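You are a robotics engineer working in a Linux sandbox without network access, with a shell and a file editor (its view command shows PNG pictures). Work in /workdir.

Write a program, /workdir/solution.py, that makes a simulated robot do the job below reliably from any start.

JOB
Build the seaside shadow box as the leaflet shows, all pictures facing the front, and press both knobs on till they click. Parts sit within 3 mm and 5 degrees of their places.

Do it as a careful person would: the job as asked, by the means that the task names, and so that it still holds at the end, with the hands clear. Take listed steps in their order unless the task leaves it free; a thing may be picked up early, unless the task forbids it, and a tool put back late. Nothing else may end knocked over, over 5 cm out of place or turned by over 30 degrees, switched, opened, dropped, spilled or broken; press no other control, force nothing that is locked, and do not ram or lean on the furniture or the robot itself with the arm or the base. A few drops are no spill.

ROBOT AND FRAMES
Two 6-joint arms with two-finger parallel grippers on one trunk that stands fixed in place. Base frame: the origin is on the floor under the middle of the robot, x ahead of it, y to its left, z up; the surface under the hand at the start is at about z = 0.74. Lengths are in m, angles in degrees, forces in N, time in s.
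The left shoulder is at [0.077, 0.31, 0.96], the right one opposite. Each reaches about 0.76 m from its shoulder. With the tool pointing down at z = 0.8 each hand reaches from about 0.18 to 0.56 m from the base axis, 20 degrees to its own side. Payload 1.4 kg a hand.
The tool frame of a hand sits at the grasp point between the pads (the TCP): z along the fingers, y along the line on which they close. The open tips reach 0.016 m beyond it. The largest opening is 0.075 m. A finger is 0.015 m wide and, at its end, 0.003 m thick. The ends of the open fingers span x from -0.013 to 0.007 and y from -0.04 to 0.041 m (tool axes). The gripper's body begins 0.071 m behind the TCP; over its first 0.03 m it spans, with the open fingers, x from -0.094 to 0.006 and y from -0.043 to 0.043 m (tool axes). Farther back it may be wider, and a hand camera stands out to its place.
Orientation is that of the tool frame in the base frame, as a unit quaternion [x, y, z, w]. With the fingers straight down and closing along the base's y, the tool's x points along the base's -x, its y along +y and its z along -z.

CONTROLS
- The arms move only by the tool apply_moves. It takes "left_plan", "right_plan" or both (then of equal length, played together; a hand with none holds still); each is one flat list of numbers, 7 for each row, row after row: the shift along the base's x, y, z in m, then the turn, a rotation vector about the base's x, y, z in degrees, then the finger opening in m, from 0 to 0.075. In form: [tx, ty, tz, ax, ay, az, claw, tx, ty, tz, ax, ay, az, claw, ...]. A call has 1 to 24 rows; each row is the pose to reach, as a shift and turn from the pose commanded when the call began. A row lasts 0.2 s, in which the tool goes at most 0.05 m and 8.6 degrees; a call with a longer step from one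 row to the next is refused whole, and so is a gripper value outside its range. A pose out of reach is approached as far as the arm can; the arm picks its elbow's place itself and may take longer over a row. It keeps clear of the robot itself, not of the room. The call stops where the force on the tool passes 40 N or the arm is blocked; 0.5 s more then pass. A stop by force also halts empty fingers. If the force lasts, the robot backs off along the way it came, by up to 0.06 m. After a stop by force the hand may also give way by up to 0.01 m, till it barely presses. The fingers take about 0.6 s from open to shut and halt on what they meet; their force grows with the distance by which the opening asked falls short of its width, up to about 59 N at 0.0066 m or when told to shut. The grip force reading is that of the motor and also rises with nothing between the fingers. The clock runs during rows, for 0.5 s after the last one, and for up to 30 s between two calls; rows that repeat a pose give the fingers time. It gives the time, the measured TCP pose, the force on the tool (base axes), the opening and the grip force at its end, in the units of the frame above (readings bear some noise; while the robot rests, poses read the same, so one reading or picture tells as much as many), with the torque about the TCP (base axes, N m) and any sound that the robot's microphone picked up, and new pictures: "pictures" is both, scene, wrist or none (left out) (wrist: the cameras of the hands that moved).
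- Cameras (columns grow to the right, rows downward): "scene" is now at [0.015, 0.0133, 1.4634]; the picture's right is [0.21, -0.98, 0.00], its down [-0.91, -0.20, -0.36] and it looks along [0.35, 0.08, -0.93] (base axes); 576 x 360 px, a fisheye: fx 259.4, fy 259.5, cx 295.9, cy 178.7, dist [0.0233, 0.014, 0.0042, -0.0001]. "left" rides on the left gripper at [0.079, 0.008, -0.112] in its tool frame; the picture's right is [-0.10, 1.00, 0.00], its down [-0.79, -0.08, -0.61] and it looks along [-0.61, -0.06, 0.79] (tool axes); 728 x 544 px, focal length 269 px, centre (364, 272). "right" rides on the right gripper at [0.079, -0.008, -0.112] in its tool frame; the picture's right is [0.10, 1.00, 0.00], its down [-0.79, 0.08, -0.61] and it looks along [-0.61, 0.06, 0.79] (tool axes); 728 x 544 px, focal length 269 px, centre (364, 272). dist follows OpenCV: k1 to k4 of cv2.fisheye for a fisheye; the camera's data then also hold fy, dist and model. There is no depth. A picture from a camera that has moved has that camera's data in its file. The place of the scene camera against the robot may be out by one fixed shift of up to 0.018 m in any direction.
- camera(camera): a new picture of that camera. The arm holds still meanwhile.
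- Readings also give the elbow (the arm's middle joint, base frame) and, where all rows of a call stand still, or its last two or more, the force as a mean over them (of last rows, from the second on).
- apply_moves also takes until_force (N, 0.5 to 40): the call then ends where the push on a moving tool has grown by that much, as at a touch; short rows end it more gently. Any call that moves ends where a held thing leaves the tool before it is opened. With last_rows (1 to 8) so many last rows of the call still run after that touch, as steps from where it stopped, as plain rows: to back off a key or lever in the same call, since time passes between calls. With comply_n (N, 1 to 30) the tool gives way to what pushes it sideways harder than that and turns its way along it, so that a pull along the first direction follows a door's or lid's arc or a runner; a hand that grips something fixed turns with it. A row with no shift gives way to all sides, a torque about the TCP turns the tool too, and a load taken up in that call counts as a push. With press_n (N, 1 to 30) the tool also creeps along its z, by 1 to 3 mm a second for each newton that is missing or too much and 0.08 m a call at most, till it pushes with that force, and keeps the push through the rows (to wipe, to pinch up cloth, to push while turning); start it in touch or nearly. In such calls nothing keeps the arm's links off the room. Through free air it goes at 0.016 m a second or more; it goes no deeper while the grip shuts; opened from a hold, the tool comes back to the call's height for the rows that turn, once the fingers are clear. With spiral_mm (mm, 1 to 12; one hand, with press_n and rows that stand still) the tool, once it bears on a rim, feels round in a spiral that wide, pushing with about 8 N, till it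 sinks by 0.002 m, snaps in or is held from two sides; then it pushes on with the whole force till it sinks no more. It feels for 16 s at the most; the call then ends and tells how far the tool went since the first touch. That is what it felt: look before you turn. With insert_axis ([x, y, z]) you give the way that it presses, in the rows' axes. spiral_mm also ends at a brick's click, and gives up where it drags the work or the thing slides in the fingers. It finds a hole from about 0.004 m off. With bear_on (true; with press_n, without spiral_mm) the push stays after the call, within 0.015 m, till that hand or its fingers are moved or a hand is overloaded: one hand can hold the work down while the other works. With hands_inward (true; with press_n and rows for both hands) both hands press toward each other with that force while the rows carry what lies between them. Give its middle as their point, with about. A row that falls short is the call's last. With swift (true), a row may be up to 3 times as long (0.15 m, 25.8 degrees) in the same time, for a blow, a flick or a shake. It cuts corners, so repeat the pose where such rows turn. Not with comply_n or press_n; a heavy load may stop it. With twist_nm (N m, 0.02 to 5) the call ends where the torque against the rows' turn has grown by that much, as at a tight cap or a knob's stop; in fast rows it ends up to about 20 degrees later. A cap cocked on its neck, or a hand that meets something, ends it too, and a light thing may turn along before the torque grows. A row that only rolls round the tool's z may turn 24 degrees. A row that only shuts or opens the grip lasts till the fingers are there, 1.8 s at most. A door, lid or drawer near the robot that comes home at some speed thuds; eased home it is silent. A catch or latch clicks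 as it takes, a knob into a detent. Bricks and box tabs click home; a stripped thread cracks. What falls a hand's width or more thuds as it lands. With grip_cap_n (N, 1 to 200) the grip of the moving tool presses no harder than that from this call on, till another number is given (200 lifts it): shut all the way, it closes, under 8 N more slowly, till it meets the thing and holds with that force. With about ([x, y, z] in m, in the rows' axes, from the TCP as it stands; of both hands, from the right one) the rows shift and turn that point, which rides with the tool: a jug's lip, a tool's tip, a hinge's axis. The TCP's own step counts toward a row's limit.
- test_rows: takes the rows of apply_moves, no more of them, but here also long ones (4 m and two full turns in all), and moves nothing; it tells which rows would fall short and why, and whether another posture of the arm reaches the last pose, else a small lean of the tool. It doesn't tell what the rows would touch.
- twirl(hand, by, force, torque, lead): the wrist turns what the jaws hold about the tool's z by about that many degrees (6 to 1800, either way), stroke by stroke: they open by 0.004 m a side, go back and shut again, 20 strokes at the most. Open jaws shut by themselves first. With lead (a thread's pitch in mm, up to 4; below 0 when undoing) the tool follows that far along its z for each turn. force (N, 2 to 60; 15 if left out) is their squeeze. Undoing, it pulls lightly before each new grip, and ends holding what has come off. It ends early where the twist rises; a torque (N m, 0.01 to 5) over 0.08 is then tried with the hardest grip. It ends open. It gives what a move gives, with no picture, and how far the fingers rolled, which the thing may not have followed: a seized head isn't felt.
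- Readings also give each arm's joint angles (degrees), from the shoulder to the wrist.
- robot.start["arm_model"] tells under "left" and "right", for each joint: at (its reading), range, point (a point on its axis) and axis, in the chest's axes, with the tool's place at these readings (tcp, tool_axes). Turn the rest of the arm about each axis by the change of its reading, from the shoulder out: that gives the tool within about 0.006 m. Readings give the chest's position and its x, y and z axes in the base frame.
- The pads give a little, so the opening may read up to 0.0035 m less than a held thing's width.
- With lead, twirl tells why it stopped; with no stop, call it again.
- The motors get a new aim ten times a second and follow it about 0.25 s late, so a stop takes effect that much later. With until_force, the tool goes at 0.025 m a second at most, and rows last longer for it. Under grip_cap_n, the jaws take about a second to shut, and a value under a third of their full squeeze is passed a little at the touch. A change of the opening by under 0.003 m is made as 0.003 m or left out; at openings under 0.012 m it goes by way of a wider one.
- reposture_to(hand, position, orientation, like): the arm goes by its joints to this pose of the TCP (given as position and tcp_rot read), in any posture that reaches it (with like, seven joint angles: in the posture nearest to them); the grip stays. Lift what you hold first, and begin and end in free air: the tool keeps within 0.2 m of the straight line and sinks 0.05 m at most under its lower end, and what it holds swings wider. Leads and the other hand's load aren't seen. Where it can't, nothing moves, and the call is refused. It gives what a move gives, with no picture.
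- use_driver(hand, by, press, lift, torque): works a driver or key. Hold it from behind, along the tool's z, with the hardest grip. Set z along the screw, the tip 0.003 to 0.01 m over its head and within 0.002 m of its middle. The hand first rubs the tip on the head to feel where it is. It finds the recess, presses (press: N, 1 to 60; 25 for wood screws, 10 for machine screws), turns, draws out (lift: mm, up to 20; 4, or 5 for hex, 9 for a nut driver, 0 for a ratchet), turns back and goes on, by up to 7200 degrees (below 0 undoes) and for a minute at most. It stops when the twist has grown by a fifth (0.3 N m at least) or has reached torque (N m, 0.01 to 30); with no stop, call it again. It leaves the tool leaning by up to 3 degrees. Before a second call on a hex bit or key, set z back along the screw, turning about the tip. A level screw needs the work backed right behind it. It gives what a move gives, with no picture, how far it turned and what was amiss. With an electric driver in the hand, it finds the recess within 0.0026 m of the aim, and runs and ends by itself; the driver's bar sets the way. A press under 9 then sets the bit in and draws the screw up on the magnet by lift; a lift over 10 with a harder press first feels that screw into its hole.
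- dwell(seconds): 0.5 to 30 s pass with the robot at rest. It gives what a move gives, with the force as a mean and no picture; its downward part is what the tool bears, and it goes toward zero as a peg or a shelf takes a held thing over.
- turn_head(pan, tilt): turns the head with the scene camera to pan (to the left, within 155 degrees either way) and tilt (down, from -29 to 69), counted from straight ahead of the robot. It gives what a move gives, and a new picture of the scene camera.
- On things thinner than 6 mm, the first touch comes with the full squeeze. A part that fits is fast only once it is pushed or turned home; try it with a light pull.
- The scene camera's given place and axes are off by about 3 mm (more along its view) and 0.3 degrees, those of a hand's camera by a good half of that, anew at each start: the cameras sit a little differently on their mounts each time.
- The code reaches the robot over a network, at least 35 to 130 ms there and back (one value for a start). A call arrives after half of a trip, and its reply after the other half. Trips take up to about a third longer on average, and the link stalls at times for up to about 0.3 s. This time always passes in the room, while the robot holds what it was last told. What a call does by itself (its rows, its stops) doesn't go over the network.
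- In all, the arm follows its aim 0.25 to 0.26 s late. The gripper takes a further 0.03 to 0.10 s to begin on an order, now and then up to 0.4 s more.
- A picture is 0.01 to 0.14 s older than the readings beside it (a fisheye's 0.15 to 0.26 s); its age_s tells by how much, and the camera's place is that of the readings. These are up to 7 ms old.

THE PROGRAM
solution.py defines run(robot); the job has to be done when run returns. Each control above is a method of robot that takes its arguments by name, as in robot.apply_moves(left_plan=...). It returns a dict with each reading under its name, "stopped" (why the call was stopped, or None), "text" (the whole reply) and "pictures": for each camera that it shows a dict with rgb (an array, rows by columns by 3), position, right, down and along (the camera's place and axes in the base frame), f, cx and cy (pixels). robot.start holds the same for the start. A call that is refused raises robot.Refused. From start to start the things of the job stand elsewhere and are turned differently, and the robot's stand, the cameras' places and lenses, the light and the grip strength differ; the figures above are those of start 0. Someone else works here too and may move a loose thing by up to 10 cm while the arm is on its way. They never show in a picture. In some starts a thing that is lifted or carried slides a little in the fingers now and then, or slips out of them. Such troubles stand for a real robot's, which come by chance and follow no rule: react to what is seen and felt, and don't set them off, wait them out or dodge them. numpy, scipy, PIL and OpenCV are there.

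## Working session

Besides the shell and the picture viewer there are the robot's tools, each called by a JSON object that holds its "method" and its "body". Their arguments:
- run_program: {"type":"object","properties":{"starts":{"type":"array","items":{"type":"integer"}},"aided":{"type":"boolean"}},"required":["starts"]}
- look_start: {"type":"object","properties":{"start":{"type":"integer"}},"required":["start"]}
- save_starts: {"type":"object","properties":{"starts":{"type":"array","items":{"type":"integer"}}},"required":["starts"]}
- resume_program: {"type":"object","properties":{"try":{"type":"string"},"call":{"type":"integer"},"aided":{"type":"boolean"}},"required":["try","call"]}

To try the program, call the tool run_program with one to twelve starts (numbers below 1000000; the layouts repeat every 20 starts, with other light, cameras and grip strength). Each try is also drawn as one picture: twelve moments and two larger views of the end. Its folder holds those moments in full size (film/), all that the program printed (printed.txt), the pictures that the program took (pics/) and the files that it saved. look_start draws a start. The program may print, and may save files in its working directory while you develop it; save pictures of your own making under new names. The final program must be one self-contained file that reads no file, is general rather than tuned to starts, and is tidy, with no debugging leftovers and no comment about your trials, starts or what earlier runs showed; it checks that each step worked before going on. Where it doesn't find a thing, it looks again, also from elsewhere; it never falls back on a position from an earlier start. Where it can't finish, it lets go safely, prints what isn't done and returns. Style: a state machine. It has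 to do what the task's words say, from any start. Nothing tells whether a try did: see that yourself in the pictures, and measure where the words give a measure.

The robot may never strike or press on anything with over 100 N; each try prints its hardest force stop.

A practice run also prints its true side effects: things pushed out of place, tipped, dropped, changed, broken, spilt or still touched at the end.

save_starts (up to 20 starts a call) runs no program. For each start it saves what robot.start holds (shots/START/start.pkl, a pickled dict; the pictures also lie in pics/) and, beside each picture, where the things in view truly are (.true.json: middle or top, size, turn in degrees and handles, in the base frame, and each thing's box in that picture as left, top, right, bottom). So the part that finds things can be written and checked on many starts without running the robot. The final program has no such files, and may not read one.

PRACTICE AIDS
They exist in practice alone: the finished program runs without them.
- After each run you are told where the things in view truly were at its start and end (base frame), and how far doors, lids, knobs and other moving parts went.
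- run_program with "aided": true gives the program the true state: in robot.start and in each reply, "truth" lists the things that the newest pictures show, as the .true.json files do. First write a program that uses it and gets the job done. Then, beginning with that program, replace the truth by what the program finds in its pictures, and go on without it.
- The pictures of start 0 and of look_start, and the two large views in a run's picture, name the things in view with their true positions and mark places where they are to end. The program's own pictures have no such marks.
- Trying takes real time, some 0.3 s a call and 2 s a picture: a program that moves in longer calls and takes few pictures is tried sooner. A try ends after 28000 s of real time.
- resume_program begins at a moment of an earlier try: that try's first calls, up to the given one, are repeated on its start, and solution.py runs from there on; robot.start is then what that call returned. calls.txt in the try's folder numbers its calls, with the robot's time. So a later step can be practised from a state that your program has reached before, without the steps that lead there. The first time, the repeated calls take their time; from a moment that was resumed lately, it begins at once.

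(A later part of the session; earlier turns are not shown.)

```bash
cd /workdir && sed -n 135,195p src/30_track.py; cat src/60_arm.py src/65_kit.py
```

```text
        """Scores each shift. Where the colours agree the brightness may step the wrong way, as it does in shadows."""
        taper = np.exp(-0.5 * (np.arange(-half, half + 0.01, self.STEP) / 2.0) ** 2).astype(np.float32)
        wanted, seen = self._slopes(drawn, local, half), self._slopes(real, self.pixel, half + reach)
        windows = np.lib.stride_tricks.sliding_window_view(seen, len(taper), 1)
        products = np.einsum("nsct,ntc->cns", windows, wanted * taper[:, None])
        light, colour = products[0], products[1] + products[2]
        product = colour + np.maximum(light, np.minimum(-0.7 * light, 2 * colour))
        energy = np.lib.stride_tricks.sliding_window_view((seen ** 2).sum(2), len(taper), 1) @ taper
        self.contrast = np.sqrt((wanted ** 2).sum(2) @ taper)
        floor = (0.22 * self.contrast[:, None]) ** 2 + 0.035 ** 2
        self.score = product / (self.contrast[:, None] * np.sqrt(energy + floor))

    def peaks(self, expected, spread):
        """For each point, the best match near the expected shift: its shift and its score."""
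        rows = np.arange(self.count)
        inner = self.score[:, 1:-1]
        summit = (inner >= self.score[:, :-2]) & (inner > self.score[:, 2:])
        merit = np.where(summit, inner - 0.15 * ((self.shifts[1:-1] - expected[:, None]) / spread) ** 2, -1e9)
        best = merit.argmax(1) + 1
        before, at, after = (self.score[rows, best + k] for k in (-1, 0, 1))
        fraction = np.clip(0.5 * (after - before) / np.maximum(2 * at - before - after, 1e-6), -1, 1)
        return self.shifts[best] + fraction * self.STEP, np.where(summit.any(1), at, 0)

    def solve(self, maps, blurs, prior, start, trusted):
        """The step that best lays the edges on the picture, given a prior (information, mean 0).

        For each target, maps holds its step in the camera's frame for a unit of each unknown,
        blurs the spread of that step which no picture removes, and trusted whether to use it.
        start is the step that the rendering already contains. Gives the whole step, the
        information that the picture adds, and each point's agreement from 0 to 1.
        """
        slopes = pixel_slopes(self.point, self.normal, self.focal)
        members = [np.flatnonzero(self.item == number) for number in range(len(maps))]
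        step, expected = np.zeros(len(start)), np.zeros(self.count)
        spread = max(self.shifts[-1] * 0.6, 1.0)
        for _ in range(9):
            found, score = self.peaks(expected, spread)
            agreement = np.clip((score - 0.3) / 0.4, 0, 1) / (1 + ((found - expected) / (0.8 * spread)) ** 2) ** 2
            weighted = slopes * (0.8 * agreement * np.minimum(self.contrast / 0.3, 1))[:, None]
            information, pull = np.zeros(prior.shape), -prior @ start
            for own, moves, blur, used in zip(members, maps, blurs, trusted):
                if used and len(own):
                    sharp = weighted[own].T @ slopes[own]
                    softened = moves.T @ np.linalg.inv(np.eye(6) + sharp @ blur)
                    information += softened @ sharp @ moves
                    pull += softened @ (weighted[own].T @ found[own])
            step = np.linalg.solve(information + prior, pull)
            expected = (slopes * (maps @ step)[self.item]).sum(1)
            spread = max(spread * 0.7, 0.9)
        return start + step, information, np.clip((score - 0.3) / 0.3, 0, 1) * (np.abs(found - expected) < 1.2)


def pixel_slopes(points, directions, focal):
    """How far points move along directions in the picture, in pixels, for a step in the camera's frame."""
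    x, y, z = np.atleast_2d(points).T
    nx, ny = np.asarray(directions, float).T
    by_shift = focal * np.c_[nx / z, ny / z, -(nx * x + ny * y) / z ** 2]
    return np.c_[by_shift, np.cross(points, by_shift)]


def disc_kernel(radius):
# ---------------------------------------------------------------------------
# Moving an arm
# ---------------------------------------------------------------------------
class Trouble(Exception):
    """A step did not work out."""


class Obstacles:
    """The bounding boxes of some (mesh, pose) items."""
    FAR = 0.04

    def __init__(self, items):
        solids = [(inverse(T @ middle), half) for mesh, T in items for middle, half in mesh.solids]
        self.frames = np.array([frame for frame, _ in solids]).reshape(-1, 4, 4)
        self.halves = np.array([half for _, half in solids]).reshape(-1, 3)

    def distances(self, points, chosen=slice(None)):
        frames = self.frames[chosen]
        beyond = np.abs(points @ frames[:, :3, :3].transpose(0, 2, 1) + frames[:, None, :3, 3]) - self.halves[chosen, None]
        return np.linalg.norm(np.maximum(beyond, 0), axis=2) + np.minimum(beyond.max(2), 0)

    def clearance(self, T, probes):
        """The least gap, up to FAR, between the boxes and balls (x, y, z, radius) given in the frame T."""
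        points = apply(T, probes[:, :3])
        low, high = points.min(0), points.max(0)
        frames = self.frames
        middles = -(frames[:, None, :3, 3] @ frames[:, :3, :3])[:, 0]
        extents = (self.halves[:, None] @ np.abs(frames[:, :3, :3]))[:, 0] + self.FAR + probes[:, 3].max()
        near = ((middles + extents > low) & (middles - extents < high)).all(1)
        return min((self.distances(points, near) - probes[:, 3]).min(initial=self.FAR), self.FAR)


class Arm:
    """One arm. All poses that it is given are true ones, as the belief has them."""
    OFFSETS = np.radians([0.5, 0.7, 0.7, 3, 3, 4])
    SLACK = sigmas(1.2, 0.35)
    FRICTION = np.array([0.13, 0.5, 0.2, 0.15, 0.24, 0.18])
    SCATTER, LEAST_STEP = np.radians([0.1, 0.14, 0.18, 0.16, 0.12, 0.13]), 0.06
    STIFFNESS = np.radians([80, 80, 80, 11, 10, 10])

    def __init__(self, robot, belief, side):
        self.robot, self.belief, self.side, self.chain = robot, belief, side, Chain(robot.start, side)
        self.joints = belief.add(Joints(self.chain), self.OFFSETS)
        self.tool = belief.add(Thing("hand", None, self.joints, np.eye(4)), self.SLACK)
        self.note(robot.start)
        self.mount = inverse(self.joints.reading) @ camera_pose(robot.start["pictures"][side])
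        self.camera = belief.add(Thing("camera", None, self.tool, self.mount), sigmas(1.5, 0.2))
        self.command, self.opening = self.joints.reading, self.width
        self.friction, self.sag = self.FRICTION, np.zeros(6)

    def pose(self):
        return self.tool.pose()

    def items(self):
        return hand_items(self.pose(), self.width)

    def fingers(self):
        return Mesh().add(FINGER, shift(y=self.width / 2)).add(FINGER, MIRROR @ shift(y=self.width / 2))

    def links(self):
        """The forearm and the wrist, as rough bars."""
        bars = []
        for a, b in zip(self.joints.places[1:5], self.joints.places[2:6]):
            length = np.linalg.norm(b - a)
            axis = np.cross((0, 0, 1), b - a)
            lean = rotation(axis / (np.linalg.norm(axis) + 1e-9) * np.arccos((b - a)[2] / length))
            bars.append((Mesh().block((-42, 42), (-42, 42), (-30, length / MM + 30), CHARCOAL), pose(a, lean)))
        return bars

    def note(self, reply):
        """Takes in the readings of a reply. What was known of the arm's give fades as it moves."""
        side = self.side
        reading = pose(reply[side + "_position"], Rotation.from_quat(reply[side + "_tcp_rot"]).as_matrix())
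        distance, angle = gap(reading, self.joints.reading)
        travel = distance / 0.25 + angle / 60
        share = np.exp(-travel)
        self.tool.local = nudge(share * step_of(self.tool.local))
        self.belief.fade(self.tool, share, self.SLACK)
        self.belief.loosen(self.joints, self.OFFSETS * 0.03 * np.sqrt(travel))
        self.joints.read(reading)
        self.width, self.reply = reply[side + "_width"], reply

    def solve(self, poses):
        """Joint readings at which the tool truly has these poses, and the degrees to spare."""
        return self.chain.solve(np.asarray(poses) @ inverse(self.tool.local), self.joints.offsets)

    def place(self, angles):
        """The tool's true pose at these joint readings."""
        return self.chain.forward(angles + self.joints.offsets)[0] @ self.tool.local

    def send(self, commands, opening=None, rest=1, pace=0.03, **options):
        """Plays commanded poses, with rows put between them as needed, and holds the last one for some rows."""
        self.opening = self.opening if opening is None else opening
        rows = []
        for a, b in zip([self.command, *commands], commands):
            count = max(1, int(np.ceil(max(np.divide(gap(a, b), (pace, 6))))))
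            rows += [blend(a, b, (k + 1) / count) for k in range(count)]
        rows += [rows[-1] if rows else self.command] * rest
        for first in range(0, len(rows), 22):
            chunk, origin = rows[first:first + 22], self.command
            plan = [[*(T[:3, 3] - origin[:3, 3]), *np.degrees(rotation_vector(T[:3, :3] @ origin[:3, :3].T)), self.opening]
                    for T in chunk]
            reply = self.robot.apply_moves(**{self.side + "_plan": np.ravel(plan).tolist()}, **options)
            self.note(reply)
            self.command = chunk[-1]
            if reply["stopped"] or "out of reach" in reply["text"]:
                self.command = self.joints.reading
                raise Trouble(f"the {self.side} arm was stopped: {reply['stopped'] or 'out of reach'}")

    def drive(self, path, free=True, **options):
        """Goes through joint readings, commanding each joint ahead by as much as its friction holds it back.

        A joint that is to stay is commanded to the middle of its friction band. In free air, the
        error that remains tells how wide the bands are and where they lie.
        """
        reached, ways, commands = self.joints.angles, np.zeros(6), []
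        for angles in path:
            moving = np.abs(angles - reached) > self.LEAST_STEP
            ways = np.where(moving, np.sign(angles - reached), ways)
            reached = np.where(moving, angles, reached)
            aim = np.clip(reached + self.sag + ways * self.friction, *(self.chain.limits + (0.5, -0.5)).T)
            commands.append(self.chain.forward(aim)[0])
        self.send(commands, **options)
        if free:
            short = np.clip(reached - self.joints.angles, -0.4, 0.4) * np.abs(ways)
            self.sag = np.clip(self.sag + 0.3 * short, -0.8, 0.8)
            self.friction = np.clip(self.friction + 0.1 * short * ways, 0.5 * self.FRICTION, 2 * self.FRICTION)

    def glide(self, poses, pace=0.01, **options):
        """Goes straight from pose to pose."""
        path = []
        for a, b in zip([self.pose(), *poses], poses):
            count = max(1, int(np.ceil(max(np.divide(gap(a, b), (pace, 4))))))
            path += [blend(a, b, (k + 1) / count) for k in range(count)]
        self.drive(self.solve(path)[0], **options)

    def rise(self, height, **options):
        self.glide([shift(z=height) @ self.pose()], **options)

    def error(self, goal, point):
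        """The step that would bring a point of the tool to the goal, and that point's step for a radian of each joint.

        Both are given in level axes: along the fingers' faces, across them, and up.
        """
        here, along = self.pose(), np.cross(goal[:3, 1], (0, 0, 1))
        along /= np.linalg.norm(along)
        axes = np.array([along, np.cross((0, 0, 1), along), (0, 0, 1)])
        step = np.r_[axes @ (apply(goal, point) - apply(here, point)), axes @ rotation_vector(goal[:3, :3] @ here[:3, :3].T)]
        return step, adjoint(inverse(pose(apply(here, point), axes.T)) @ self.joints.pose()) @ self.joints.slopes

    def step_to(self, goal, point, tolerance, **options):
        """One small move toward the goal. As each joint that moves adds some scatter, only the useful ones do."""
        step, slopes = self.error(goal, point)
        step, slopes, best = step / tolerance, slopes / tolerance[:, None], (np.inf, None)
        for used in list(itertools.product((0, 1), repeat=6))[1:]:
            change = np.linalg.lstsq(slopes * used, step, rcond=None)[0]
            change *= np.degrees(np.abs(change)) > self.LEAST_STEP
            scatter = (slopes * self.SCATTER * (change != 0)) ** 2
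            cost = ((step - slopes @ change) ** 2).sum() + 0.5 * scatter.sum() + 1e3 * (not change.any())
            best = min(best, (cost, np.degrees(change)), key=lambda option: option[0])
        self.drive([self.joints.angles + best[1]], **options)

    def settle(self, goal, point, tolerance, tries=8):
        """Corrects the arm until a point of the tool is within a tolerance of where it would be at the goal."""
        for _ in range(tries):
            if (np.abs(self.error(goal, point)[0]) < tolerance).all():
                return
            self.step_to(goal, point, tolerance)

    def push(self, newtons, point):
        """Presses straight down at a point of the tool, by deflecting the soft joints."""
        force = self.pose()[:3, :3].T @ (0, 0, -newtons)
        lead = self.joints.slopes.T @ np.r_[force, np.cross(point, force)] / self.STIFFNESS
        aim = self.joints.angles + self.sag + lead + np.clip(lead, -self.friction, self.friction)
        self.send([self.chain.forward(aim)[0]], rest=3, pace=0.008)

    def relax(self):
        """Stops pushing: the joints are commanded to where they are."""
        self.drive([self.joints.angles], free=False, pace=0.008)

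    def jaws(self, opening, **options):
        self.send([], opening, rest=4, **options)

    def route(self, goal, obstacles, probes, room=0.022):
        """Joint readings along a clear way to the goal, or None. The way may rise and draw in at either end."""
        def corners(end):
            inward = (self.chain.points[0] - end[:3, 3]) * (1, 1, 0)
            inward /= np.linalg.norm(inward)
            needed, found = min(obstacles.clearance(end, probes) - 1.5 * MM, room), []
            for lift, pull in itertools.product((0, 0.03, 0.06, 0.1, 0.15), (0, 0.04, 0.09)):
                shares = np.linspace(0, 1, 2 + int((lift + pull) / 0.015))
                path = self.solve([shift(*inward * pull * share ** 2 + (0, 0, lift * share)) @ end for share in shares])[0]
                path = np.clip(path, *(self.chain.limits + (1, -1)).T)
                gaps = [obstacles.clearance(self.place(angles), probes) for angles in path]
                if min(gaps) >= needed:
                    found.append((lift + 1.3 * pull + 10 * max(room - gaps[-1], 0), list(path), gaps[-1] - 1.5 * MM))
            return found

        def crossing(a, b, gaps):
            ends = self.place(a), self.place(b)
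            distance, angle = gap(*ends)
            path = np.linspace(a, b, 2 + int(max(distance / 0.02, angle / 5, np.abs(b - a).max() / 5)))
            for T in map(self.place, path):
                if obstacles.clearance(T, probes) < min(room, *(near + 0.1 * gap(T, end)[0] for near, end in zip(gaps, ends))):
                    return None
            return list(path)

        pairs = itertools.product(corners(self.pose()), corners(goal))
        for (_, first, near), (_, last, far) in sorted(pairs, key=lambda pair: pair[0][0] + pair[1][0]):
            middle = crossing(first[-1], last[-1], (near, far))
            if middle:
                return first[1:] + middle + last[::-1]
        return None


# ---------------------------------------------------------------------------
# The things of the job, and the ways to hold them
# ---------------------------------------------------------------------------
PINCH = np.array([1.4 * MM, 0, FINGER_TIP])


def at(x, y, z=0.0, yaw=0.0):
    """A level pose, given in mm and degrees."""
    return shift(x * MM, y * MM, z * MM) @ turn("z", yaw)


def grips_at(place, offsets=(0,), leans=(0,), yaws=(0, 180)):
    """Tool poses that pinch across a place's y with the fingertips, each with how awkward it is."""
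    return [(place @ at(offset, 0, 0, yaw) @ turn("y", lean) @ DOWN @ shift(*-PINCH), 0.07 * abs(lean) + 0.02 * abs(offset))
            for offset in offsets for lean in leans for yaw in yaws]


class Part(Thing):
    """A thing to be built in.

    seat is its pose in the box, and turns are the yaws under which it looks the same. entry is how far
    above the seat it meets its socket, grooves or pins, and depth how deep it stands in its holder.
    """

    def __init__(self, name, mesh, side, grips, thickness, seat, entry, depth=0.0, turns=(0,)):
        super().__init__(name, mesh, None, np.eye(4))
        self.side, self.seat, self.turns = side, seat, [turn("z", yaw) for yaw in turns]
        self.thickness, self.entry, self.depth = thickness * MM, entry * MM, depth * MM
        self.height = mesh.packed().corners[:, 2].max()
        self.skin = np.pad(mesh.skin(), ((0, 0), (0, 1)))
        self.fit = sigmas((0.5, 0.5, 1.5), (1.0, 0.7, min(np.degrees(MM / np.ptp(self.skin[:, 0])), 2)))
        body, own = hand_probes(0), Obstacles([(mesh, np.eye(4))])
        self.grips = [(grip, cost) for grip, cost in grips if own.clearance(grip, body[body[:, 3] > 0]) > 0.012]
        self.board = self.holder = None


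IN_SLOT = sigmas((0.25, 0.2, 0.15), (1.0, 0.15, 0.3))
LOOSE = sigmas((10, 10, 6), (5, 5, 8))


class Kit:
    """Everything on the table. The parts are listed in the leaflet's order."""

    def __init__(self, belief):
        self.belief, self.parts, self.found = belief, [], []
        self.box, self.leaflet = self.add("box", box_mesh()), self.add("leaflet", leaflet_mesh())
        leans = (0, 15, -15, 30, -30, 45, -45)
        slots = [(holder, length, 9.5) for _, length, holder, _, _, _ in CUTOUTS.values()]
        slots += [(holder, 100, HOLDER_DEPTH) for holder in SIDE_HOLDERS]
        long_slots = [(holder, 152, HOLDER_DEPTH) for holder in (SKY_HOLDER, PANE_HOLDER)]
        self.boards = {"left": self.add("cutout board", board_mesh(slots)),
                       "right": self.add("panel board", board_mesh(long_slots, RAILS))}

        for name, (mesh, _, holder, socket, height, reach) in CUTOUTS.items():
            grips = grips_at(at(0, 0, height), np.unique(np.linspace(-reach, reach, 7 if reach > 20 else 3)), leans[:5])
            self.stand(Part(name, mesh, "left", grips, 4, at(*socket, FLOOR_TOP), SOCKET_DEPTH, 9.5), holder)
        grooves, grips = POST_TOP - FLOOR_TOP, grips_at(at(0, 0, 72), (0, 20, -20), leans, (0,))
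        for name, x, holder in zip(("left side panel", "right side panel"), (-82.4, 82.4), SIDE_HOLDERS):
            seat = at(x, 0, FLOOR_TOP, 90)
            self.stand(Part(name, side_mesh(), "left", grips, 4, seat, grooves, HOLDER_DEPTH, (0, 180)), holder)
        grips = grips_at(at(0, 0, 72), (0, 25, -25), leans)
        for name, mesh, y, holder in (("sky", sky_mesh(), 56.4, SKY_HOLDER), ("pane", pane_mesh(), -56.4, PANE_HOLDER)):
            self.stand(Part(name, mesh, "right", grips, 4, at(0, y, FLOOR_TOP), grooves, HOLDER_DEPTH), holder)
        self.lid = Part("top frame", lid_mesh(), "right", grips_at(at(0, 0, 17), (0, 12, -12), leans[:5], (0,)), 14,
                        at(0, 0, POST_TOP), PIN_TOP - POST_TOP, turns=(0, 180))
        lid_top = POST_TOP + LID_THICKNESS
        self.knobs = [Part(name, knob_mesh(), "right", grips_at(at(0, 0, 5), (0,), leans[:3], (0,)), 18,
                           at(*pin, lid_top), PIN_TOP - lid_top, turns=range(0, 360, 30))
                      for name, pin in zip(("front knob", "back knob"), PINS)]
        self.parts += [belief.add(part, LOOSE) for part in (self.lid, *self.knobs)]

        posts = [at(80 * x, 54 * y, POST_TOP - 16, yaw) for x, y in rectangle(-1, 1, -1, 1) for yaw in (0, 90)]
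        self.handles = {self.box: [(post, 16 * MM) for post in posts],
                        self.boards["left"]: [(at(*holder, BOARD_TOP + 3), 10.7 * MM) for holder, _, _ in slots],
                        self.boards["right"]: [(at(x, y, BOARD_TOP + 3, 90), 8 * MM) for x in RAILS for y in (-35, -85)]}

    def add(self, name, mesh):
        return self.belief.add(Thing(name, mesh, None, np.eye(4)), LOOSE)

    def stand(self, part, holder):
        part.board, part.holder = self.boards[part.side], at(*holder, BOARD_TOP)
        part.parent, part.local = part.board, part.holder
        self.parts.append(self.belief.add(part, IN_SLOT))

    def with_riders(self, thing):
        return [thing] + [part for part in self.parts if part is not thing and part.rides_on(thing)]

    def things(self):
        """The things whose places are known."""
        return [thing for thing in (self.box, *self.boards.values(), self.leaflet, *self.parts)
                if any(thing.rides_on(other) for other in self.found)]

    def level(self, place):
        """The height of the surface, board or table, at a place."""
        for board in self.boards.values():
            if board in self.found and np.abs(apply(inverse(board.pose()), place)[:2]).max() < 0.14:
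                return TABLE_Z + BOARD_TOP * MM
        return TABLE_Z

    def seek(self, view, thing, middle, distance):
        """Searches a picture for a thing within a distance of a place. Tells whether it was found."""
        things, upright = self.with_riders(thing), turn("z", -90)
        others = [other for other in self.things() if other not in things]
        if thing in self.knobs:
            spots = [spot for spot in view.red_spots(TABLE_Z + 0.018, 0.018)
                     if np.hypot(*(spot - middle)[:2]) < distance and not self.crowded(spot, others)]
            guesses, reach, sigma = [shift(*spot[:2], self.level(spot)) for spot in spots], 0.005, flat(4, 0.1)
        else:
            if thing is self.lid:
                yaws, z, sigma = range(0, 180, 12), TABLE_Z + 0.012, LOOSE
            else:
                yaws, z, sigma = range(0, 360, 12) if thing is self.box else range(-15, 16, 5), TABLE_Z, flat(10, 8)
            spots = np.arange(-int(distance / 0.18), int(distance / 0.18) + 1) * 0.2
            guesses = [shift(middle[0], middle[1] + y, z) @ turn("z", yaw) @ upright for yaw in yaws for y in spots]
            reach = min(distance, 0.17)
        found = view.search(things, guesses, reach, sigma, others).seen
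        if found and thing not in self.found:
            self.found.append(thing)
        return found

    def crowded(self, spot, others):
        """Whether a red patch there belongs to another knob or to a cutout."""
        return any(np.hypot(*(spot - thing.pose()[:3, 3])[:2]) < (0.012 if thing in self.knobs else 0.05)
                   for thing in others if thing in self.knobs or thing.name in CUTOUTS)
```

```bash
cd /workdir && cat src/70_plan.py
```

```text
# ---------------------------------------------------------------------------
# Planning: grips, where the box should stand, and how to drag it there
# ---------------------------------------------------------------------------
ROBOT_AND_TABLE = (Mesh().block((100, 1200), (-900, 900), (640, TABLE_Z / MM), TABLE_COLOUR)
                   .block((-100, 155), (-490, 490), (700, 865), CHARCOAL).block((-60, 50), (-50, 50), (860, 1500), CHARCOAL)
                   .block((0, 120), (240, 360), (860, 1020), CHARCOAL).block((0, 120), (-360, -240), (860, 1020), CHARCOAL))
NEIGHBOURS = Mesh().block((190, 500), (-140, 200), (0, 110), WHITE)
PICK_GAP, RELEASE_GAP = 18 * MM, 8.5 * MM


def strain(clearance, spare, least=2.0):
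    """The cost of a pose with so much clearance and so many degrees to spare; infinite if they are too few."""
    feasible = (np.asarray(clearance) > 1.5 * MM) & (spare > least)
    return np.where(feasible, 0.012 / np.maximum(clearance, MM) + 20 / np.maximum(spare, 1), np.inf)


def level_poses(x, y, yaw):
    """Poses on the table for arrays of places and headings."""
    x, y, yaw = np.broadcast_arrays(x, y, yaw)
    poses = np.zeros(x.shape + (4, 4))
    poses[..., :3, :3] = spins(np.array([0, 0, 1.0]), np.radians(yaw))
    poses[..., 3] = np.stack([x, y, np.full(x.shape, TABLE_Z), np.ones(x.shape)], -1)
    return poses


def levelled(T):
    return level_poses(T[0, 3], T[1, 3], heading(T))


def with_load(part, held):
    """Probes of the hand and of a part that it holds at a pose."""
    return np.vstack([hand_probes(part.thickness), np.c_[apply(held, part.skin[:, :3]), part.skin[:, 3]]])


def way_in(part, tool, obstacles, held):
    """The clearance on the way down to a tool pose that seats a part, and the height at which that way starts."""
    probes, hand = with_load(part, held), hand_probes(part.thickness + RELEASE_GAP)
    height = part.entry + 0.014
    while height < 0.14 and obstacles.clearance(shift(z=height) @ tool, probes) < 0.014:
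        height += 0.007
    return min(obstacles.clearance(shift(z=z) @ tool, hand) for z in np.arange(0, height, 0.02)), height


class Floor:
    """How far each place on the table is from the things that stand on it."""
    CELL, CORNER = 0.004, np.array([0.0, -0.9])

    def __init__(self, items, front):
        free = np.ones((450, 250), np.uint8)
        for mesh, T in items:
            corners = (apply(T, mesh.packed().corners)[:, :2] - self.CORNER) / self.CELL
            cv2.fillConvexPoly(free, cv2.convexHull(np.rint(corners).astype(np.int32)), 0)
        free[:, :int(front / self.CELL)] = 0
        inside = cv2.distanceTransform(1 - free, cv2.DIST_L2, 5)
        self.field = (cv2.distanceTransform(free, cv2.DIST_L2, 5) - inside) * self.CELL

    def clearance(self, thing, poses):
        """The gap round the thing's footprint at each pose."""
        low, high = thing.mesh.packed().corners.min(0), thing.mesh.corners.max(0)
        ring = np.array(rectangle(low[0], high[0], low[1], high[1]))
        outline = np.vstack([np.linspace(a, b, 10, endpoint=False) for a, b in zip(ring, np.roll(ring, 1, 0))])
        points = outline @ np.swapaxes(poses[..., :2, :2], -1, -2) + poses[..., None, :2, 3]
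        cells = np.clip(np.rint((points - self.CORNER) / self.CELL).astype(int), 0, (249, 449))
        return self.field[cells[..., 1], cells[..., 0]].min(-1)


class Planner:
    """Chooses poses that are within reach and clear of the room."""

    def __init__(self, kit, arms):
        self.kit, self.arms, self.seatings, self.homes = kit, arms, {}, {}

    def obstacles(self, arm=None, without=()):
        """What a hand has to keep clear of; with an arm given, the other arm too."""
        items = [thing.item() for thing in self.kit.things() if thing not in without] + [(ROBOT_AND_TABLE, np.eye(4))]
        if self.homes:
            items.append((NEIGHBOURS, self.homes[self.kit.boards["right"]]))
        for other in self.arms.values():
            if arm is not None and other is not arm:
                items += other.items() + other.links()
        return Obstacles(items)

    def floor(self, mover):
        riders = self.kit.with_riders(mover)
        front = np.mean([apply(home, (0, -0.14, 0))[0] for home in self.homes.values()]) - 0.02
        return Floor([thing.item() for thing in self.kit.things() if thing not in riders], front * (mover is self.kit.box))

    def pick_options(self, part, move=np.eye(4), least=2.0):
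        """For each grip, the cost of taking the part (moved, if a move is given), the grip to use, and the lift."""
        arm, obstacles, options = self.arms[part.side], self.obstacles(without=[part]), []
        hand, usable = hand_probes(part.thickness + PICK_GAP), {option[0] for option in self.seating(part)}
        for number, (grip, awkward) in enumerate(part.grips):
            lift = max(part.height - apply(grip, PINCH)[2], part.depth) + 0.016
            best = np.inf, grip, lift
            for turned in part.turns * (number in usable):
                tools = [shift(z=z) @ part.pose() @ turned @ grip for z in (0, lift / 2, lift)]
                spare = arm.solve(move @ tools)[1].min()
                if spare > least:
                    cost = awkward + strain(min(obstacles.clearance(tool, hand) for tool in tools), spare)
                    best = min(best, (cost, turned @ grip, lift), key=lambda option: option[0])
            options.append(best)
        return options

    def seating(self, part):
        """For each grip and turn of the part: its number, the tool's poses in the box (down and up), and the clearance."""
        if part not in self.seatings:
            earlier = self.kit.parts[:self.kit.parts.index(part)]
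            obstacles = Obstacles([(self.kit.box.mesh, np.eye(4))] + [(other.mesh, other.seat) for other in earlier])
            self.seatings[part] = []
            for (number, (grip, _)), turned in itertools.product(enumerate(part.grips), part.turns):
                tool = part.seat @ turned @ grip
                clearance, height = way_in(part, tool, obstacles, inverse(grip))
                if clearance > 1.5 * MM:
                    self.seatings[part].append((number, np.array([tool, shift(z=height) @ tool]), clearance))
        return self.seatings[part]

    def build_costs(self, part, picks, boxes, least):
        """The cost of building the part in, for each grip (rows) and each pose of the box (columns)."""
        costs = np.full((len(picks), len(boxes)), np.inf)
        options = sorted(self.seating(part), key=lambda option: picks[option[0]] + 0.012 / option[2])
        for number, tools, clearance in options[:24]:
            if np.isfinite(picks[number]):
                spare = self.arms[part.side].solve(boxes[:, None] @ tools)[1].min(1)
                costs[number] = np.minimum(costs[number], picks[number] + strain(clearance, spare, least))
        return costs

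    def seat_option(self, part, held):
        """The cost, the seat in the box and the height to start from, for a part held at a pose in the hand."""
        arm, obstacles, best = self.arms[part.side], self.obstacles(without=[part]), (np.inf, part.seat, 0)
        for turned in part.turns:
            tool = self.kit.box.pose() @ part.seat @ turned @ inverse(held)
            if arm.solve(tool)[1] > 1:
                clearance, height = way_in(part, tool, obstacles, held)
                cost = strain(clearance + MM, arm.solve([tool, shift(z=height) @ tool])[1].min(), 1)
                best = min(best, (cost, part.seat @ turned, height), key=lambda option: option[0])
        return best

    def grip_for(self, part, options):
        """The best (grip, lift) with which the part can be both taken and built in as things stand, or None."""
        costs = self.build_costs(part, [option[0] for option in options], self.kit.box.pose()[None], 3)[:, 0]
        for number in np.argsort(costs)[:6]:
            _, grip, lift = options[number]
            if np.isfinite(costs[number]) and np.isfinite(self.seat_option(part, inverse(grip))[0]):
                return grip, lift
        return None

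    def box_goal(self, parts, first_picks):
        """A pose of the box at which as many as can be of the next parts go in with ease, or None."""
        box, here = self.kit.box, self.kit.box.pose()
        grid = np.meshgrid(np.arange(0.24, 0.58, 0.02), np.arange(-0.3, 0.31, 0.02), np.arange(-180, 180, 15))
        boxes = level_poses(*(values.ravel() for values in grid))
        room = self.floor(box).clearance(box, boxes)
        behind = Floor([self.kit.leaflet.item()], 0).clearance(box, boxes)
        yaws = np.abs(wrap(grid[2].ravel() - heading(here)))
        total = 0.06 / np.clip(room, MM, 0.05) + yaws / 60 + 8 * np.linalg.norm(boxes[:, :3, 3] - here[:3, 3], axis=1)
        alive, served = np.flatnonzero((room > 0.016) & (behind > 0.035)), 0
        for part in parts:
            picks = first_picks if not served else [option[0] for option in self.pick_options(part)]
            if np.isinf(min(picks)):
                picks = [3 * awkward for _, awkward in part.grips]
            for least in (6,) if served else (6, 4.5, 3.5):
                costs = self.build_costs(part, picks, boxes[alive], least).min(0)
                if np.isfinite(costs).any():
                    break
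            else:
                break
            total[alive] += 0.4 * costs
            alive, served = alive[np.isfinite(costs)], served + 1
        return boxes[alive[total[alive].argmin()]] if served else None

    def board_goal(self, board, parts):
        """The pose, nearest to the present one, at which the parts on a board are in easy reach."""
        for pull in np.arange(0.02, 0.101, 0.01):
            goal = board.pose() @ shift(y=-pull)
            move = goal @ inverse(board.pose())
            if all(np.isfinite(min(option[0] for option in self.pick_options(part, move, 7))) for part in parts):
                break
        return goal

    def track(self, thing, goal):
        """Level poses along which the thing slides to a goal with room around it."""
        start, floor = thing.pose(), self.floor(thing)
        a, b, arc = start[:2, 3], goal[:2, 3], wrap(heading(goal) - heading(start))
        offsets = np.stack(np.meshgrid(*[np.arange(-0.12, 0.121, 0.02)] * 2), -1).reshape(-1, 2)
        vias, shares, best = (a + b) / 2 + offsets, np.linspace(0, 3, 37), (np.inf, None)
        ends = floor.clearance(thing, np.array([start, goal]))
        needed = np.minimum(0.025, np.minimum(ends[0] + 0.015 * shares, ends[1] + 0.015 * shares[::-1]) - 0.004)
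        pull = np.interp(shares, range(4), (0, 1, 1, 0))[:, None]
        places = np.where(shares[:, None] < 1.5, a, b) * (1 - pull) + vias[:, None] * pull
        for first, second in ((0.5, 0.5), (0.25, 0.75), (0, 1), (0, 0.5), (0.5, 1), (0, 0), (1, 1)):
            yaws = heading(start) + arc * np.interp(shares, range(4), (0, first, second, 1))
            poses = level_poses(places[..., 0], places[..., 1], yaws)
            costs = (np.linalg.norm(vias - a, axis=1) + np.linalg.norm(vias - b, axis=1) + 0.1 * np.hypot(*offsets.T)
                     + 20 * np.maximum(needed - floor.clearance(thing, poses), 0).max(1))
            best = min(best, (costs.min(), poses[costs.argmin()]), key=lambda option: option[0])
        return best[1]

    def haul(self, thing, track):
        """How to drag a thing along as much of a track as can be: arm, grip, thickness, and number of poses."""
        riders = self.kit.with_riders(thing)
        holds = [(place, thickness, None, 0) for place, thickness in self.kit.handles[thing]]
        holds += [(part.local @ at(x, 0, 70), part.thickness, part, 4) for part in riders[1:]
                  if part.depth == HOLDER_DEPTH * MM for x in (0, 22, -22)]
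        if self.kit.lid in riders and thing is self.kit.box:
            holds.append((self.kit.lid.local @ at(0, 0, 17), self.kit.lid.thickness, self.kit.lid, 8))
        room, best = self.obstacles(without=riders), (np.inf, None)
        for place, thickness, rider, extra in holds:
            own, hand = Obstacles([other.item() for other in riders if other is not rider]), hand_probes(thickness + PICK_GAP)
            for (grip, awkward), arm in itertools.product(grips_at(place, leans=(0, 20, -20)), self.arms.values()):
                angles, spare = arm.solve(track @ grip)
                spare = np.minimum.accumulate(np.minimum(spare, arm.solve(shift(z=0.035) @ track @ grip)[1]))
                smooth = np.cumprod(np.abs(np.diff(angles, axis=0, prepend=angles[:1])).max(1) < 60) > 0
                count = int(((spare > 3) & smooth).sum())
                if count > 3 and 2 * (len(track) - count) < best[0]:
                    clearance = min([own.clearance(shift(z=z) @ thing.pose() @ grip, hand) for z in (0, 0.02)]
                                    + [room.clearance(T @ grip, hand) - 0.004 for T in track[:count:4]])
                    cost = 2 * (len(track) - count) + extra + awkward + strain(clearance, spare[count - 1])
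                    best = min(best, (cost, (arm, grip, thickness, count)), key=lambda option: option[0])
        return best[1]

    def viewpoints(self, arm, point, distance, elevation, azimuths=None):
        """Tool poses from which the hand's camera sees a point beyond the fingertips, the best first."""
        if azimuths is None:
            azimuths = [np.degrees(np.arctan2(*(arm.chain.points[0] - point)[1::-1]))]
        obstacles, hand, found = self.obstacles(arm), hand_probes(arm.opening), []
        for azimuth, aside, higher, farther, roll in itertools.product(
                azimuths, (0, 20, -20, 40, -40), (0, 12, -12), (0, 0.05, 0.1), (0, 35, -35)):
            camera = (shift(*point) @ turn("z", azimuth + aside) @ turn("y", -elevation - higher) @ shift(x=distance + farther)
                      @ pose(matrix=np.array([[0, 0, -1], [-1, 0, 0], [0, 1, 0.0]])) @ turn("z", roll) @ turn("x", -19))
            found.append((abs(aside) / 20 + abs(higher) / 15 + farther / 0.04 + abs(roll) / 60, camera @ inverse(arm.camera.local)))
        spare = arm.solve([tool for _, tool in found])[1]
        for (_, tool), enough in sorted(zip(found, spare > 5), key=lambda pair: pair[0][0]):
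            if enough and obstacles.clearance(tool, hand) > 0.035:
                yield tool
```

```bash
cd /workdir && cat src/80_job.py
```

```text
# ---------------------------------------------------------------------------
# The job, as a state machine: each state does one step and returns the next
# ---------------------------------------------------------------------------
class Lost(Trouble):
    """A thing is not where it was thought to be."""


class Job:
    def __init__(self, robot):
        self.robot, self.belief = robot, Belief()
        self.arms = {side: Arm(robot, self.belief, side) for side in ("left", "right")}
        self.head = self.belief.add(Thing("head camera", None, None, np.eye(4)), sigmas(10, 0.3))
        self.kit = Kit(self.belief)
        self.plan = Planner(self.kit, self.arms)
        self.todo, self.gaze, self.troubles = list(self.kit.parts), None, 0
        self.grip = self.lift = self.seat = self.hover = self.goal = self.mover = None

    def run(self):
        state = self.survey
        while state is not None:
            try:
                state = state()
            except Trouble as trouble:
                print(f"Trouble: {trouble}")
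                self.troubles += 1
                state = self.recover if self.troubles < 12 else None

    # --- Looking -----------------------------------------------------------

    def look(self, arm, *main):
        """Takes a picture with a hand's camera and fits the belief to it. Gives the view and each thing's Match."""
        shot = self.robot.camera(camera=arm.side)["pictures"][arm.side]
        arm.joints.read(camera_pose(shot) @ inverse(arm.mount))
        view = View(self.belief, hand_picture(shot), arm.camera, self.hands)
        return view, self.study(view, main)

    def hands(self):
        return [item for arm in self.arms.values() for item in arm.items()]

    def find_fingers(self, arm, view):
        """Fits the camera's place on the hand to the outline of the open fingers."""
        arm.tool.mesh = arm.fingers()
        close_up = View(self.belief, view.picture, arm.camera, lambda: arm.items()[2:])
        return close_up.study([arm.tool], self.kit.things(), doubt=3)[arm.tool].seen

    def study(self, view, main):
        rest = [thing for thing in self.kit.things() if thing not in main and thing is not self.kit.leaflet]
        return view.study([*main, *rest], [self.kit.leaflet])

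    def sight(self, arm, thing, *also):
        """Looks at a thing, and searches the picture for it if it is not where it was."""
        view, matches = self.look(arm, thing, *also)
        if not matches[thing].seen:
            if not self.kit.seek(view, thing, thing.pose()[:3, 3], 0.12):
                raise Lost(f"the {thing.name} is not in sight")
            matches = self.study(view, (thing, *also))
        return view, matches

    def overview(self, pan=0, tilt=58):
        """The scene camera's view, with both arms out of its way."""
        for arm in self.arms.values():
            self.park(arm)
        picture, place = overhead_picture(self.robot.turn_head(pan=pan, tilt=tilt)["pictures"]["scene"])
        if self.gaze != (pan, tilt):
            self.gaze = pan, tilt
            self.belief.put(self.head, None, place, sigmas(10, 0.3))
        return View(self.belief, picture, self.head)

    # --- Moving ------------------------------------------------------------

    def load(self, arm):
        return next((part for part in self.kit.parts if part.parent is arm.tool), None)

    def travel(self, arm, goal, opening=None):
        part = self.load(arm)
        probes = with_load(part, part.local) if part else hand_probes(max(arm.opening, opening or 0))
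        path = arm.route(goal, self.plan.obstacles(arm, [part]), probes)
        if path is None:
            raise Trouble(f"no clear way for the {arm.side} hand")
        arm.drive(path, opening=opening, rest=2)

    def park(self, arm):
        outward = 1 if arm.side == "left" else -1
        goal = shift(0.186, 0.48 * outward, 0.99) @ turn("z", 55 * outward) @ DOWN
        if gap(arm.pose(), goal)[0] > 0.04:
            self.travel(arm, goal)

    def make_way(self, arm):
        for other in self.arms.values():
            if other is not arm:
                self.park(other)

    def watch(self, arm, point, distance, elevation, azimuths=None):
        """Brings a hand's camera to where it sees a point."""
        for goal in itertools.islice(self.plan.viewpoints(arm, point, distance, elevation, azimuths), 6):
            if arm.route(goal, self.plan.obstacles(arm), hand_probes(arm.opening)):
                self.travel(arm, goal)
                return True
        return False

    def take_hold(self, arm, anchor, thing, grip, lift, thickness):
        """Closes the hand on a thing at a grip in its frame. Gives False if the thing has moved away meanwhile."""
        self.make_way(arm)
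        aimed = thing.pose() @ grip
        self.travel(arm, shift(z=lift) @ aimed, thickness + PICK_GAP)
        self.sight(arm, anchor, *[thing] * (thing is not anchor))
        if np.greater(gap(thing.pose() @ grip, aimed), (0.012, 8)).any():
            return False
        arm.settle(shift(z=lift) @ thing.pose() @ grip, PINCH, sigmas((3, 2, 6), 1.5), 3)
        arm.glide([shift(z=0.002) @ thing.pose() @ grip], pace=0.006)
        aimed = thing.pose() @ grip
        self.sight(arm, anchor, *[thing] * (thing is not anchor))
        if np.greater(gap(thing.pose() @ grip, aimed), (0.006, 6)).any():
            arm.rise(lift)
            return False
        arm.settle(thing.pose() @ grip, PINCH, sigmas((1.5, 0.5, 1.5), (0.8, 1.5, 0.5)))
        arm.jaws(0.0)
        if not thickness - 3.6 * MM < arm.width < thickness + 1.5 * MM:
            width = arm.width
            arm.jaws(thickness + PICK_GAP)
            arm.rise(lift)
            raise Trouble(f"the fingers closed to {width / MM:.1f} mm on the {thing.name}")
        return True

    # --- States ------------------------------------------------------------

    def survey(self):
        """Finds everything with the scene camera, turning the head if something stays hidden."""
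        kit, (left, right) = self.kit, self.kit.boards.values()
        for gaze in ((0, 58), (15, 62), (-15, 62), (0, 48)):
            view = self.overview(*gaze)
            for board, y in ((left, 0.25), (right, -0.33)):
                if board not in kit.found:
                    kit.seek(view, board, np.array([0.41, y, TABLE_Z]), 0.2)
            if left in kit.found and right in kit.found:
                middle, tray = (left.pose()[:3, 3] + right.pose()[:3, 3]) / 2, right.pose()[:3, 3]
                places = {kit.box: middle, kit.leaflet: middle + (0.2, 0, 0), kit.lid: tray, **dict.fromkeys(kit.knobs, tray)}
                if all([thing in kit.found or kit.seek(view, thing, place, 0.3 if thing in kit.knobs else 0.17)
                        for thing, place in places.items()]):
                    return self.calibrate
        raise Trouble("not all of the kit is in sight")

    def calibrate(self):
        """Each hand looks at the box and at its board, which tells how its joints are off."""
        self.plan.homes = {board: board.pose() for board in self.kit.boards.values()}
        for arm in reversed(self.arms.values()):
            self.make_way(arm)
            for thing in (self.kit.boards[arm.side], self.kit.box):
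                self.watch(arm, thing.pose()[:3, 3] + (0, 0, 0.03), 0.32, 65)
                self.find_fingers(arm, self.sight(arm, thing)[0])
        self.plan.homes = {board: board.pose() for board in self.kit.boards.values()}
        return self.choose

    def choose(self):
        """Decides whether the next part can be taken, or the box or its board has to be moved first."""
        if not self.todo:
            return self.finish
        part = self.todo[0]
        options = self.plan.pick_options(part)
        costs = [option[0] for option in options]
        if np.isinf(min(costs)):
            if part.parent is not part.board or part.board is None:
                raise Trouble(f"the {part.name} cannot be reached")
            self.mover = part.board
            self.goal = self.plan.board_goal(part.board, [other for other in self.todo if other.parent is part.board])
            return self.drag
        choice = self.plan.grip_for(part, options)
        if choice is None:
            self.mover, self.goal = self.kit.box, self.plan.box_goal(self.todo, costs)
            if self.goal is None:
                raise Trouble(f"there is no place for the box at which the {part.name} goes in")
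            return self.drag
        self.grip, self.lift = choice
        return self.pick

    def drag(self):
        """Slides the box or a board over the table toward its goal."""
        thing, belief = self.mover, self.belief
        for part in (self.kit.lid, *self.kit.knobs):
            if part.parent is None and thing is not self.kit.box and np.abs(apply(inverse(thing.pose()), part.pose()[:3, 3])[:2]).max() < 0.14:
                belief.attach(part, thing)
        haul = self.plan.haul(thing, self.plan.track(thing, self.goal))
        if haul is None:
            raise Trouble(f"the {thing.name} cannot be gripped")
        arm, grip, thickness, count = haul
        if self.take_hold(arm, thing, thing, grip, 0.035, thickness):
            track, held = self.plan.track(thing, self.goal)[:count], inverse(thing.pose()) @ arm.pose()
            arm.glide([shift(z=-2 * MM) @ T @ held for T in track], pace=0.008, rest=2, free=False)
            lag = blend(np.eye(4), track[-1] @ inverse(levelled(arm.pose() @ inverse(held))), 0.8)
            if arm.solve(lag @ track[-1] @ held)[1] > 1:
                arm.glide([shift(z=-2 * MM) @ lag @ track[-1] @ held], pace=0.004, rest=2, free=False)
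            arm.relax()
            belief.put(thing, None, levelled(arm.pose() @ inverse(held)), flat(6, 4))
            arm.jaws(thickness + PICK_GAP)
            arm.rise(0.035)
            self.sight(arm, thing)
        return self.choose

    def pick(self):
        """Takes the next part and lifts it clear."""
        part, belief = self.todo[0], self.belief
        arm, standing = self.arms[part.side], part.board is not None and part.parent is part.board
        if not self.take_hold(arm, part.board if standing else part, part, self.grip, self.lift, part.thickness):
            return self.choose
        belief.attach(part, arm.tool)
        pinch = inverse(part.local) @ shift(*PINCH)
        belief.loosen(part, sigmas((0.3, 3, 0.3), (3, 0.5, 3)), pinch)
        ideal = inverse(self.grip)
        rows = np.zeros((6, len(belief.spread)))
        rows[:, part.span] = adjoint(inverse(pinch))
        surprise = step_of(shift(*-PINCH) @ ideal @ inverse(part.local) @ shift(*PINCH))
        belief.tell(rows[1::2], surprise[1::2], sigmas(0.15, (1.0, 0, 0.2))[1::2] if part not in self.kit.knobs else sigmas(0.15, (2.0, 0, 3))[1::2])
        arm.rise(part.depth + 0.010, pace=0.004)
        if standing:
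            belief.loosen(part.board, flat(1, 0.5))
        self.check_load(arm, part.board if standing else part)
        return self.carry

    def check_load(self, arm, thing):
        part = self.load(arm)
        if arm.width < part.thickness - 3.6 * MM:
            raise Trouble(f"the {part.name} slipped out of the fingers")
        self.sight(arm, thing, *[part] * (thing is not part))

    def aim(self, part, height):
        """The tool's pose that holds the part that high above its seat."""
        return shift(z=height) @ self.kit.box.pose() @ self.seat @ inverse(part.local)

    def carry(self):
        """Brings the part above its seat."""
        part, box = self.todo[0], self.kit.box
        arm = self.arms[part.side]
        cost, self.seat, self.hover = self.plan.seat_option(part, part.local)
        if np.isinf(cost):
            raise Trouble(f"the {part.name} cannot be brought to its seat")
        clear = (PIN_TOP + 14) * MM - self.seat[2, 3]
        heights = [z for z in np.arange(self.hover, clear, 0.005) if arm.solve(self.aim(part, z))[1] > 4]
        self.hover = max(heights, default=self.hover)
        aimed = self.aim(part, self.hover + 0.004)
        self.travel(arm, aimed)
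        self.check_load(arm, box)
        if np.greater(gap(self.aim(part, self.hover + 0.004), aimed), (0.012, 6)).any():
            return self.carry
        return self.insert

    def insert(self):
        """Lines the part up just above its socket, grooves or pins, and lowers it home."""
        part, box = self.todo[0], self.kit.box
        arm, near, foot = self.arms[part.side], part.entry + 0.004, part.local[:3, 3]
        arm.settle(self.aim(part, self.hover), foot, sigmas((2, 2, 6), 1.5), 3)
        for _ in range(6):
            arm.glide([self.aim(part, near + 0.002)], pace=0.006)
            for _ in range(3):
                arm.settle(self.aim(part, near), foot, 2 * part.fit, 4)
                aimed = self.aim(part, near)
                self.check_load(arm, box)
                if gap(aimed, self.aim(part, near))[0] < 1.5 * MM:
                    break
            arm.settle(self.aim(part, near - MM), foot, part.fit)
            if self.lower(arm, part):
                return self.press if part in self.kit.knobs else self.release
            arm.glide([self.aim(part, near + 0.004)], pace=0.005)
        raise Trouble(f"the {part.name} does not go in")

    def height(self, part):
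        return (part.pose() - self.kit.box.pose() @ self.seat)[2, 3]

    def lower(self, arm, part):
        """Lowers the part step by step, keeping it in line. Tells whether it got down to its seat."""
        stalls = 0
        while stalls < 3 and self.height(part) > 0.5 * MM:
            height = self.height(part)
            drop = 0.015 if 0.02 < height < part.entry - 0.008 else 0.005 + 0.002 * stalls
            arm.step_to(self.aim(part, height - drop), part.local[:3, 3], part.fit * (1, 1, 0.5, 1, 1, 1), free=False)
            stalls = stalls + 1 if height - self.height(part) < 1.2 * MM else 0
            if stalls and height < 0.002:
                break
        self.belief.loosen(self.kit.box, flat(1, 0.5))
        self.belief.loosen(part, sigmas((0.3, 0.1, 0.3), (0.7, 0.7, 0.2)), inverse(part.local) @ shift(*PINCH))
        self.check_load(arm, self.kit.box)
        return self.height(part) < 0.003

    def press(self):
        """Presses a knob on until it clicks."""
        part = self.todo[0]
        arm = self.arms[part.side]
        for newtons in (8, 16, 24, 32):
            arm.push(newtons, part.local[:3, 3])
            if "click" in arm.reply["text"]:
                break
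        arm.push(1, part.local[:3, 3])
        return self.release

    def release(self):
        """Lets go, draws back, and checks that the part sits in its place."""
        part, box = self.todo[0], self.kit.box
        arm = self.arms[part.side]
        arm.jaws(part.thickness + RELEASE_GAP)
        self.belief.put(part, box, self.seat, sigmas(1.0, 1.5))
        self.belief.loosen(box, flat(1, 0.5))
        arm.rise(max(self.lift, self.hover if part.entry < 0.02 else 0), pace=0.006)
        matches = self.sight(arm, box, part)[1]
        distance, angle = gap(part.local, self.seat)
        if matches[part].missing or distance > 3 * MM or angle > 5:
            raise Trouble(f"the {part.name} does not sit in its place")
        self.belief.put(part, box, self.seat, IN_SLOT)
        self.todo.pop(0)
        return self.choose

    def finish(self):
        for arm in self.arms.values():
            self.park(arm)

    def recover(self):
        return None


def run(robot):
    Job(robot).run()
```

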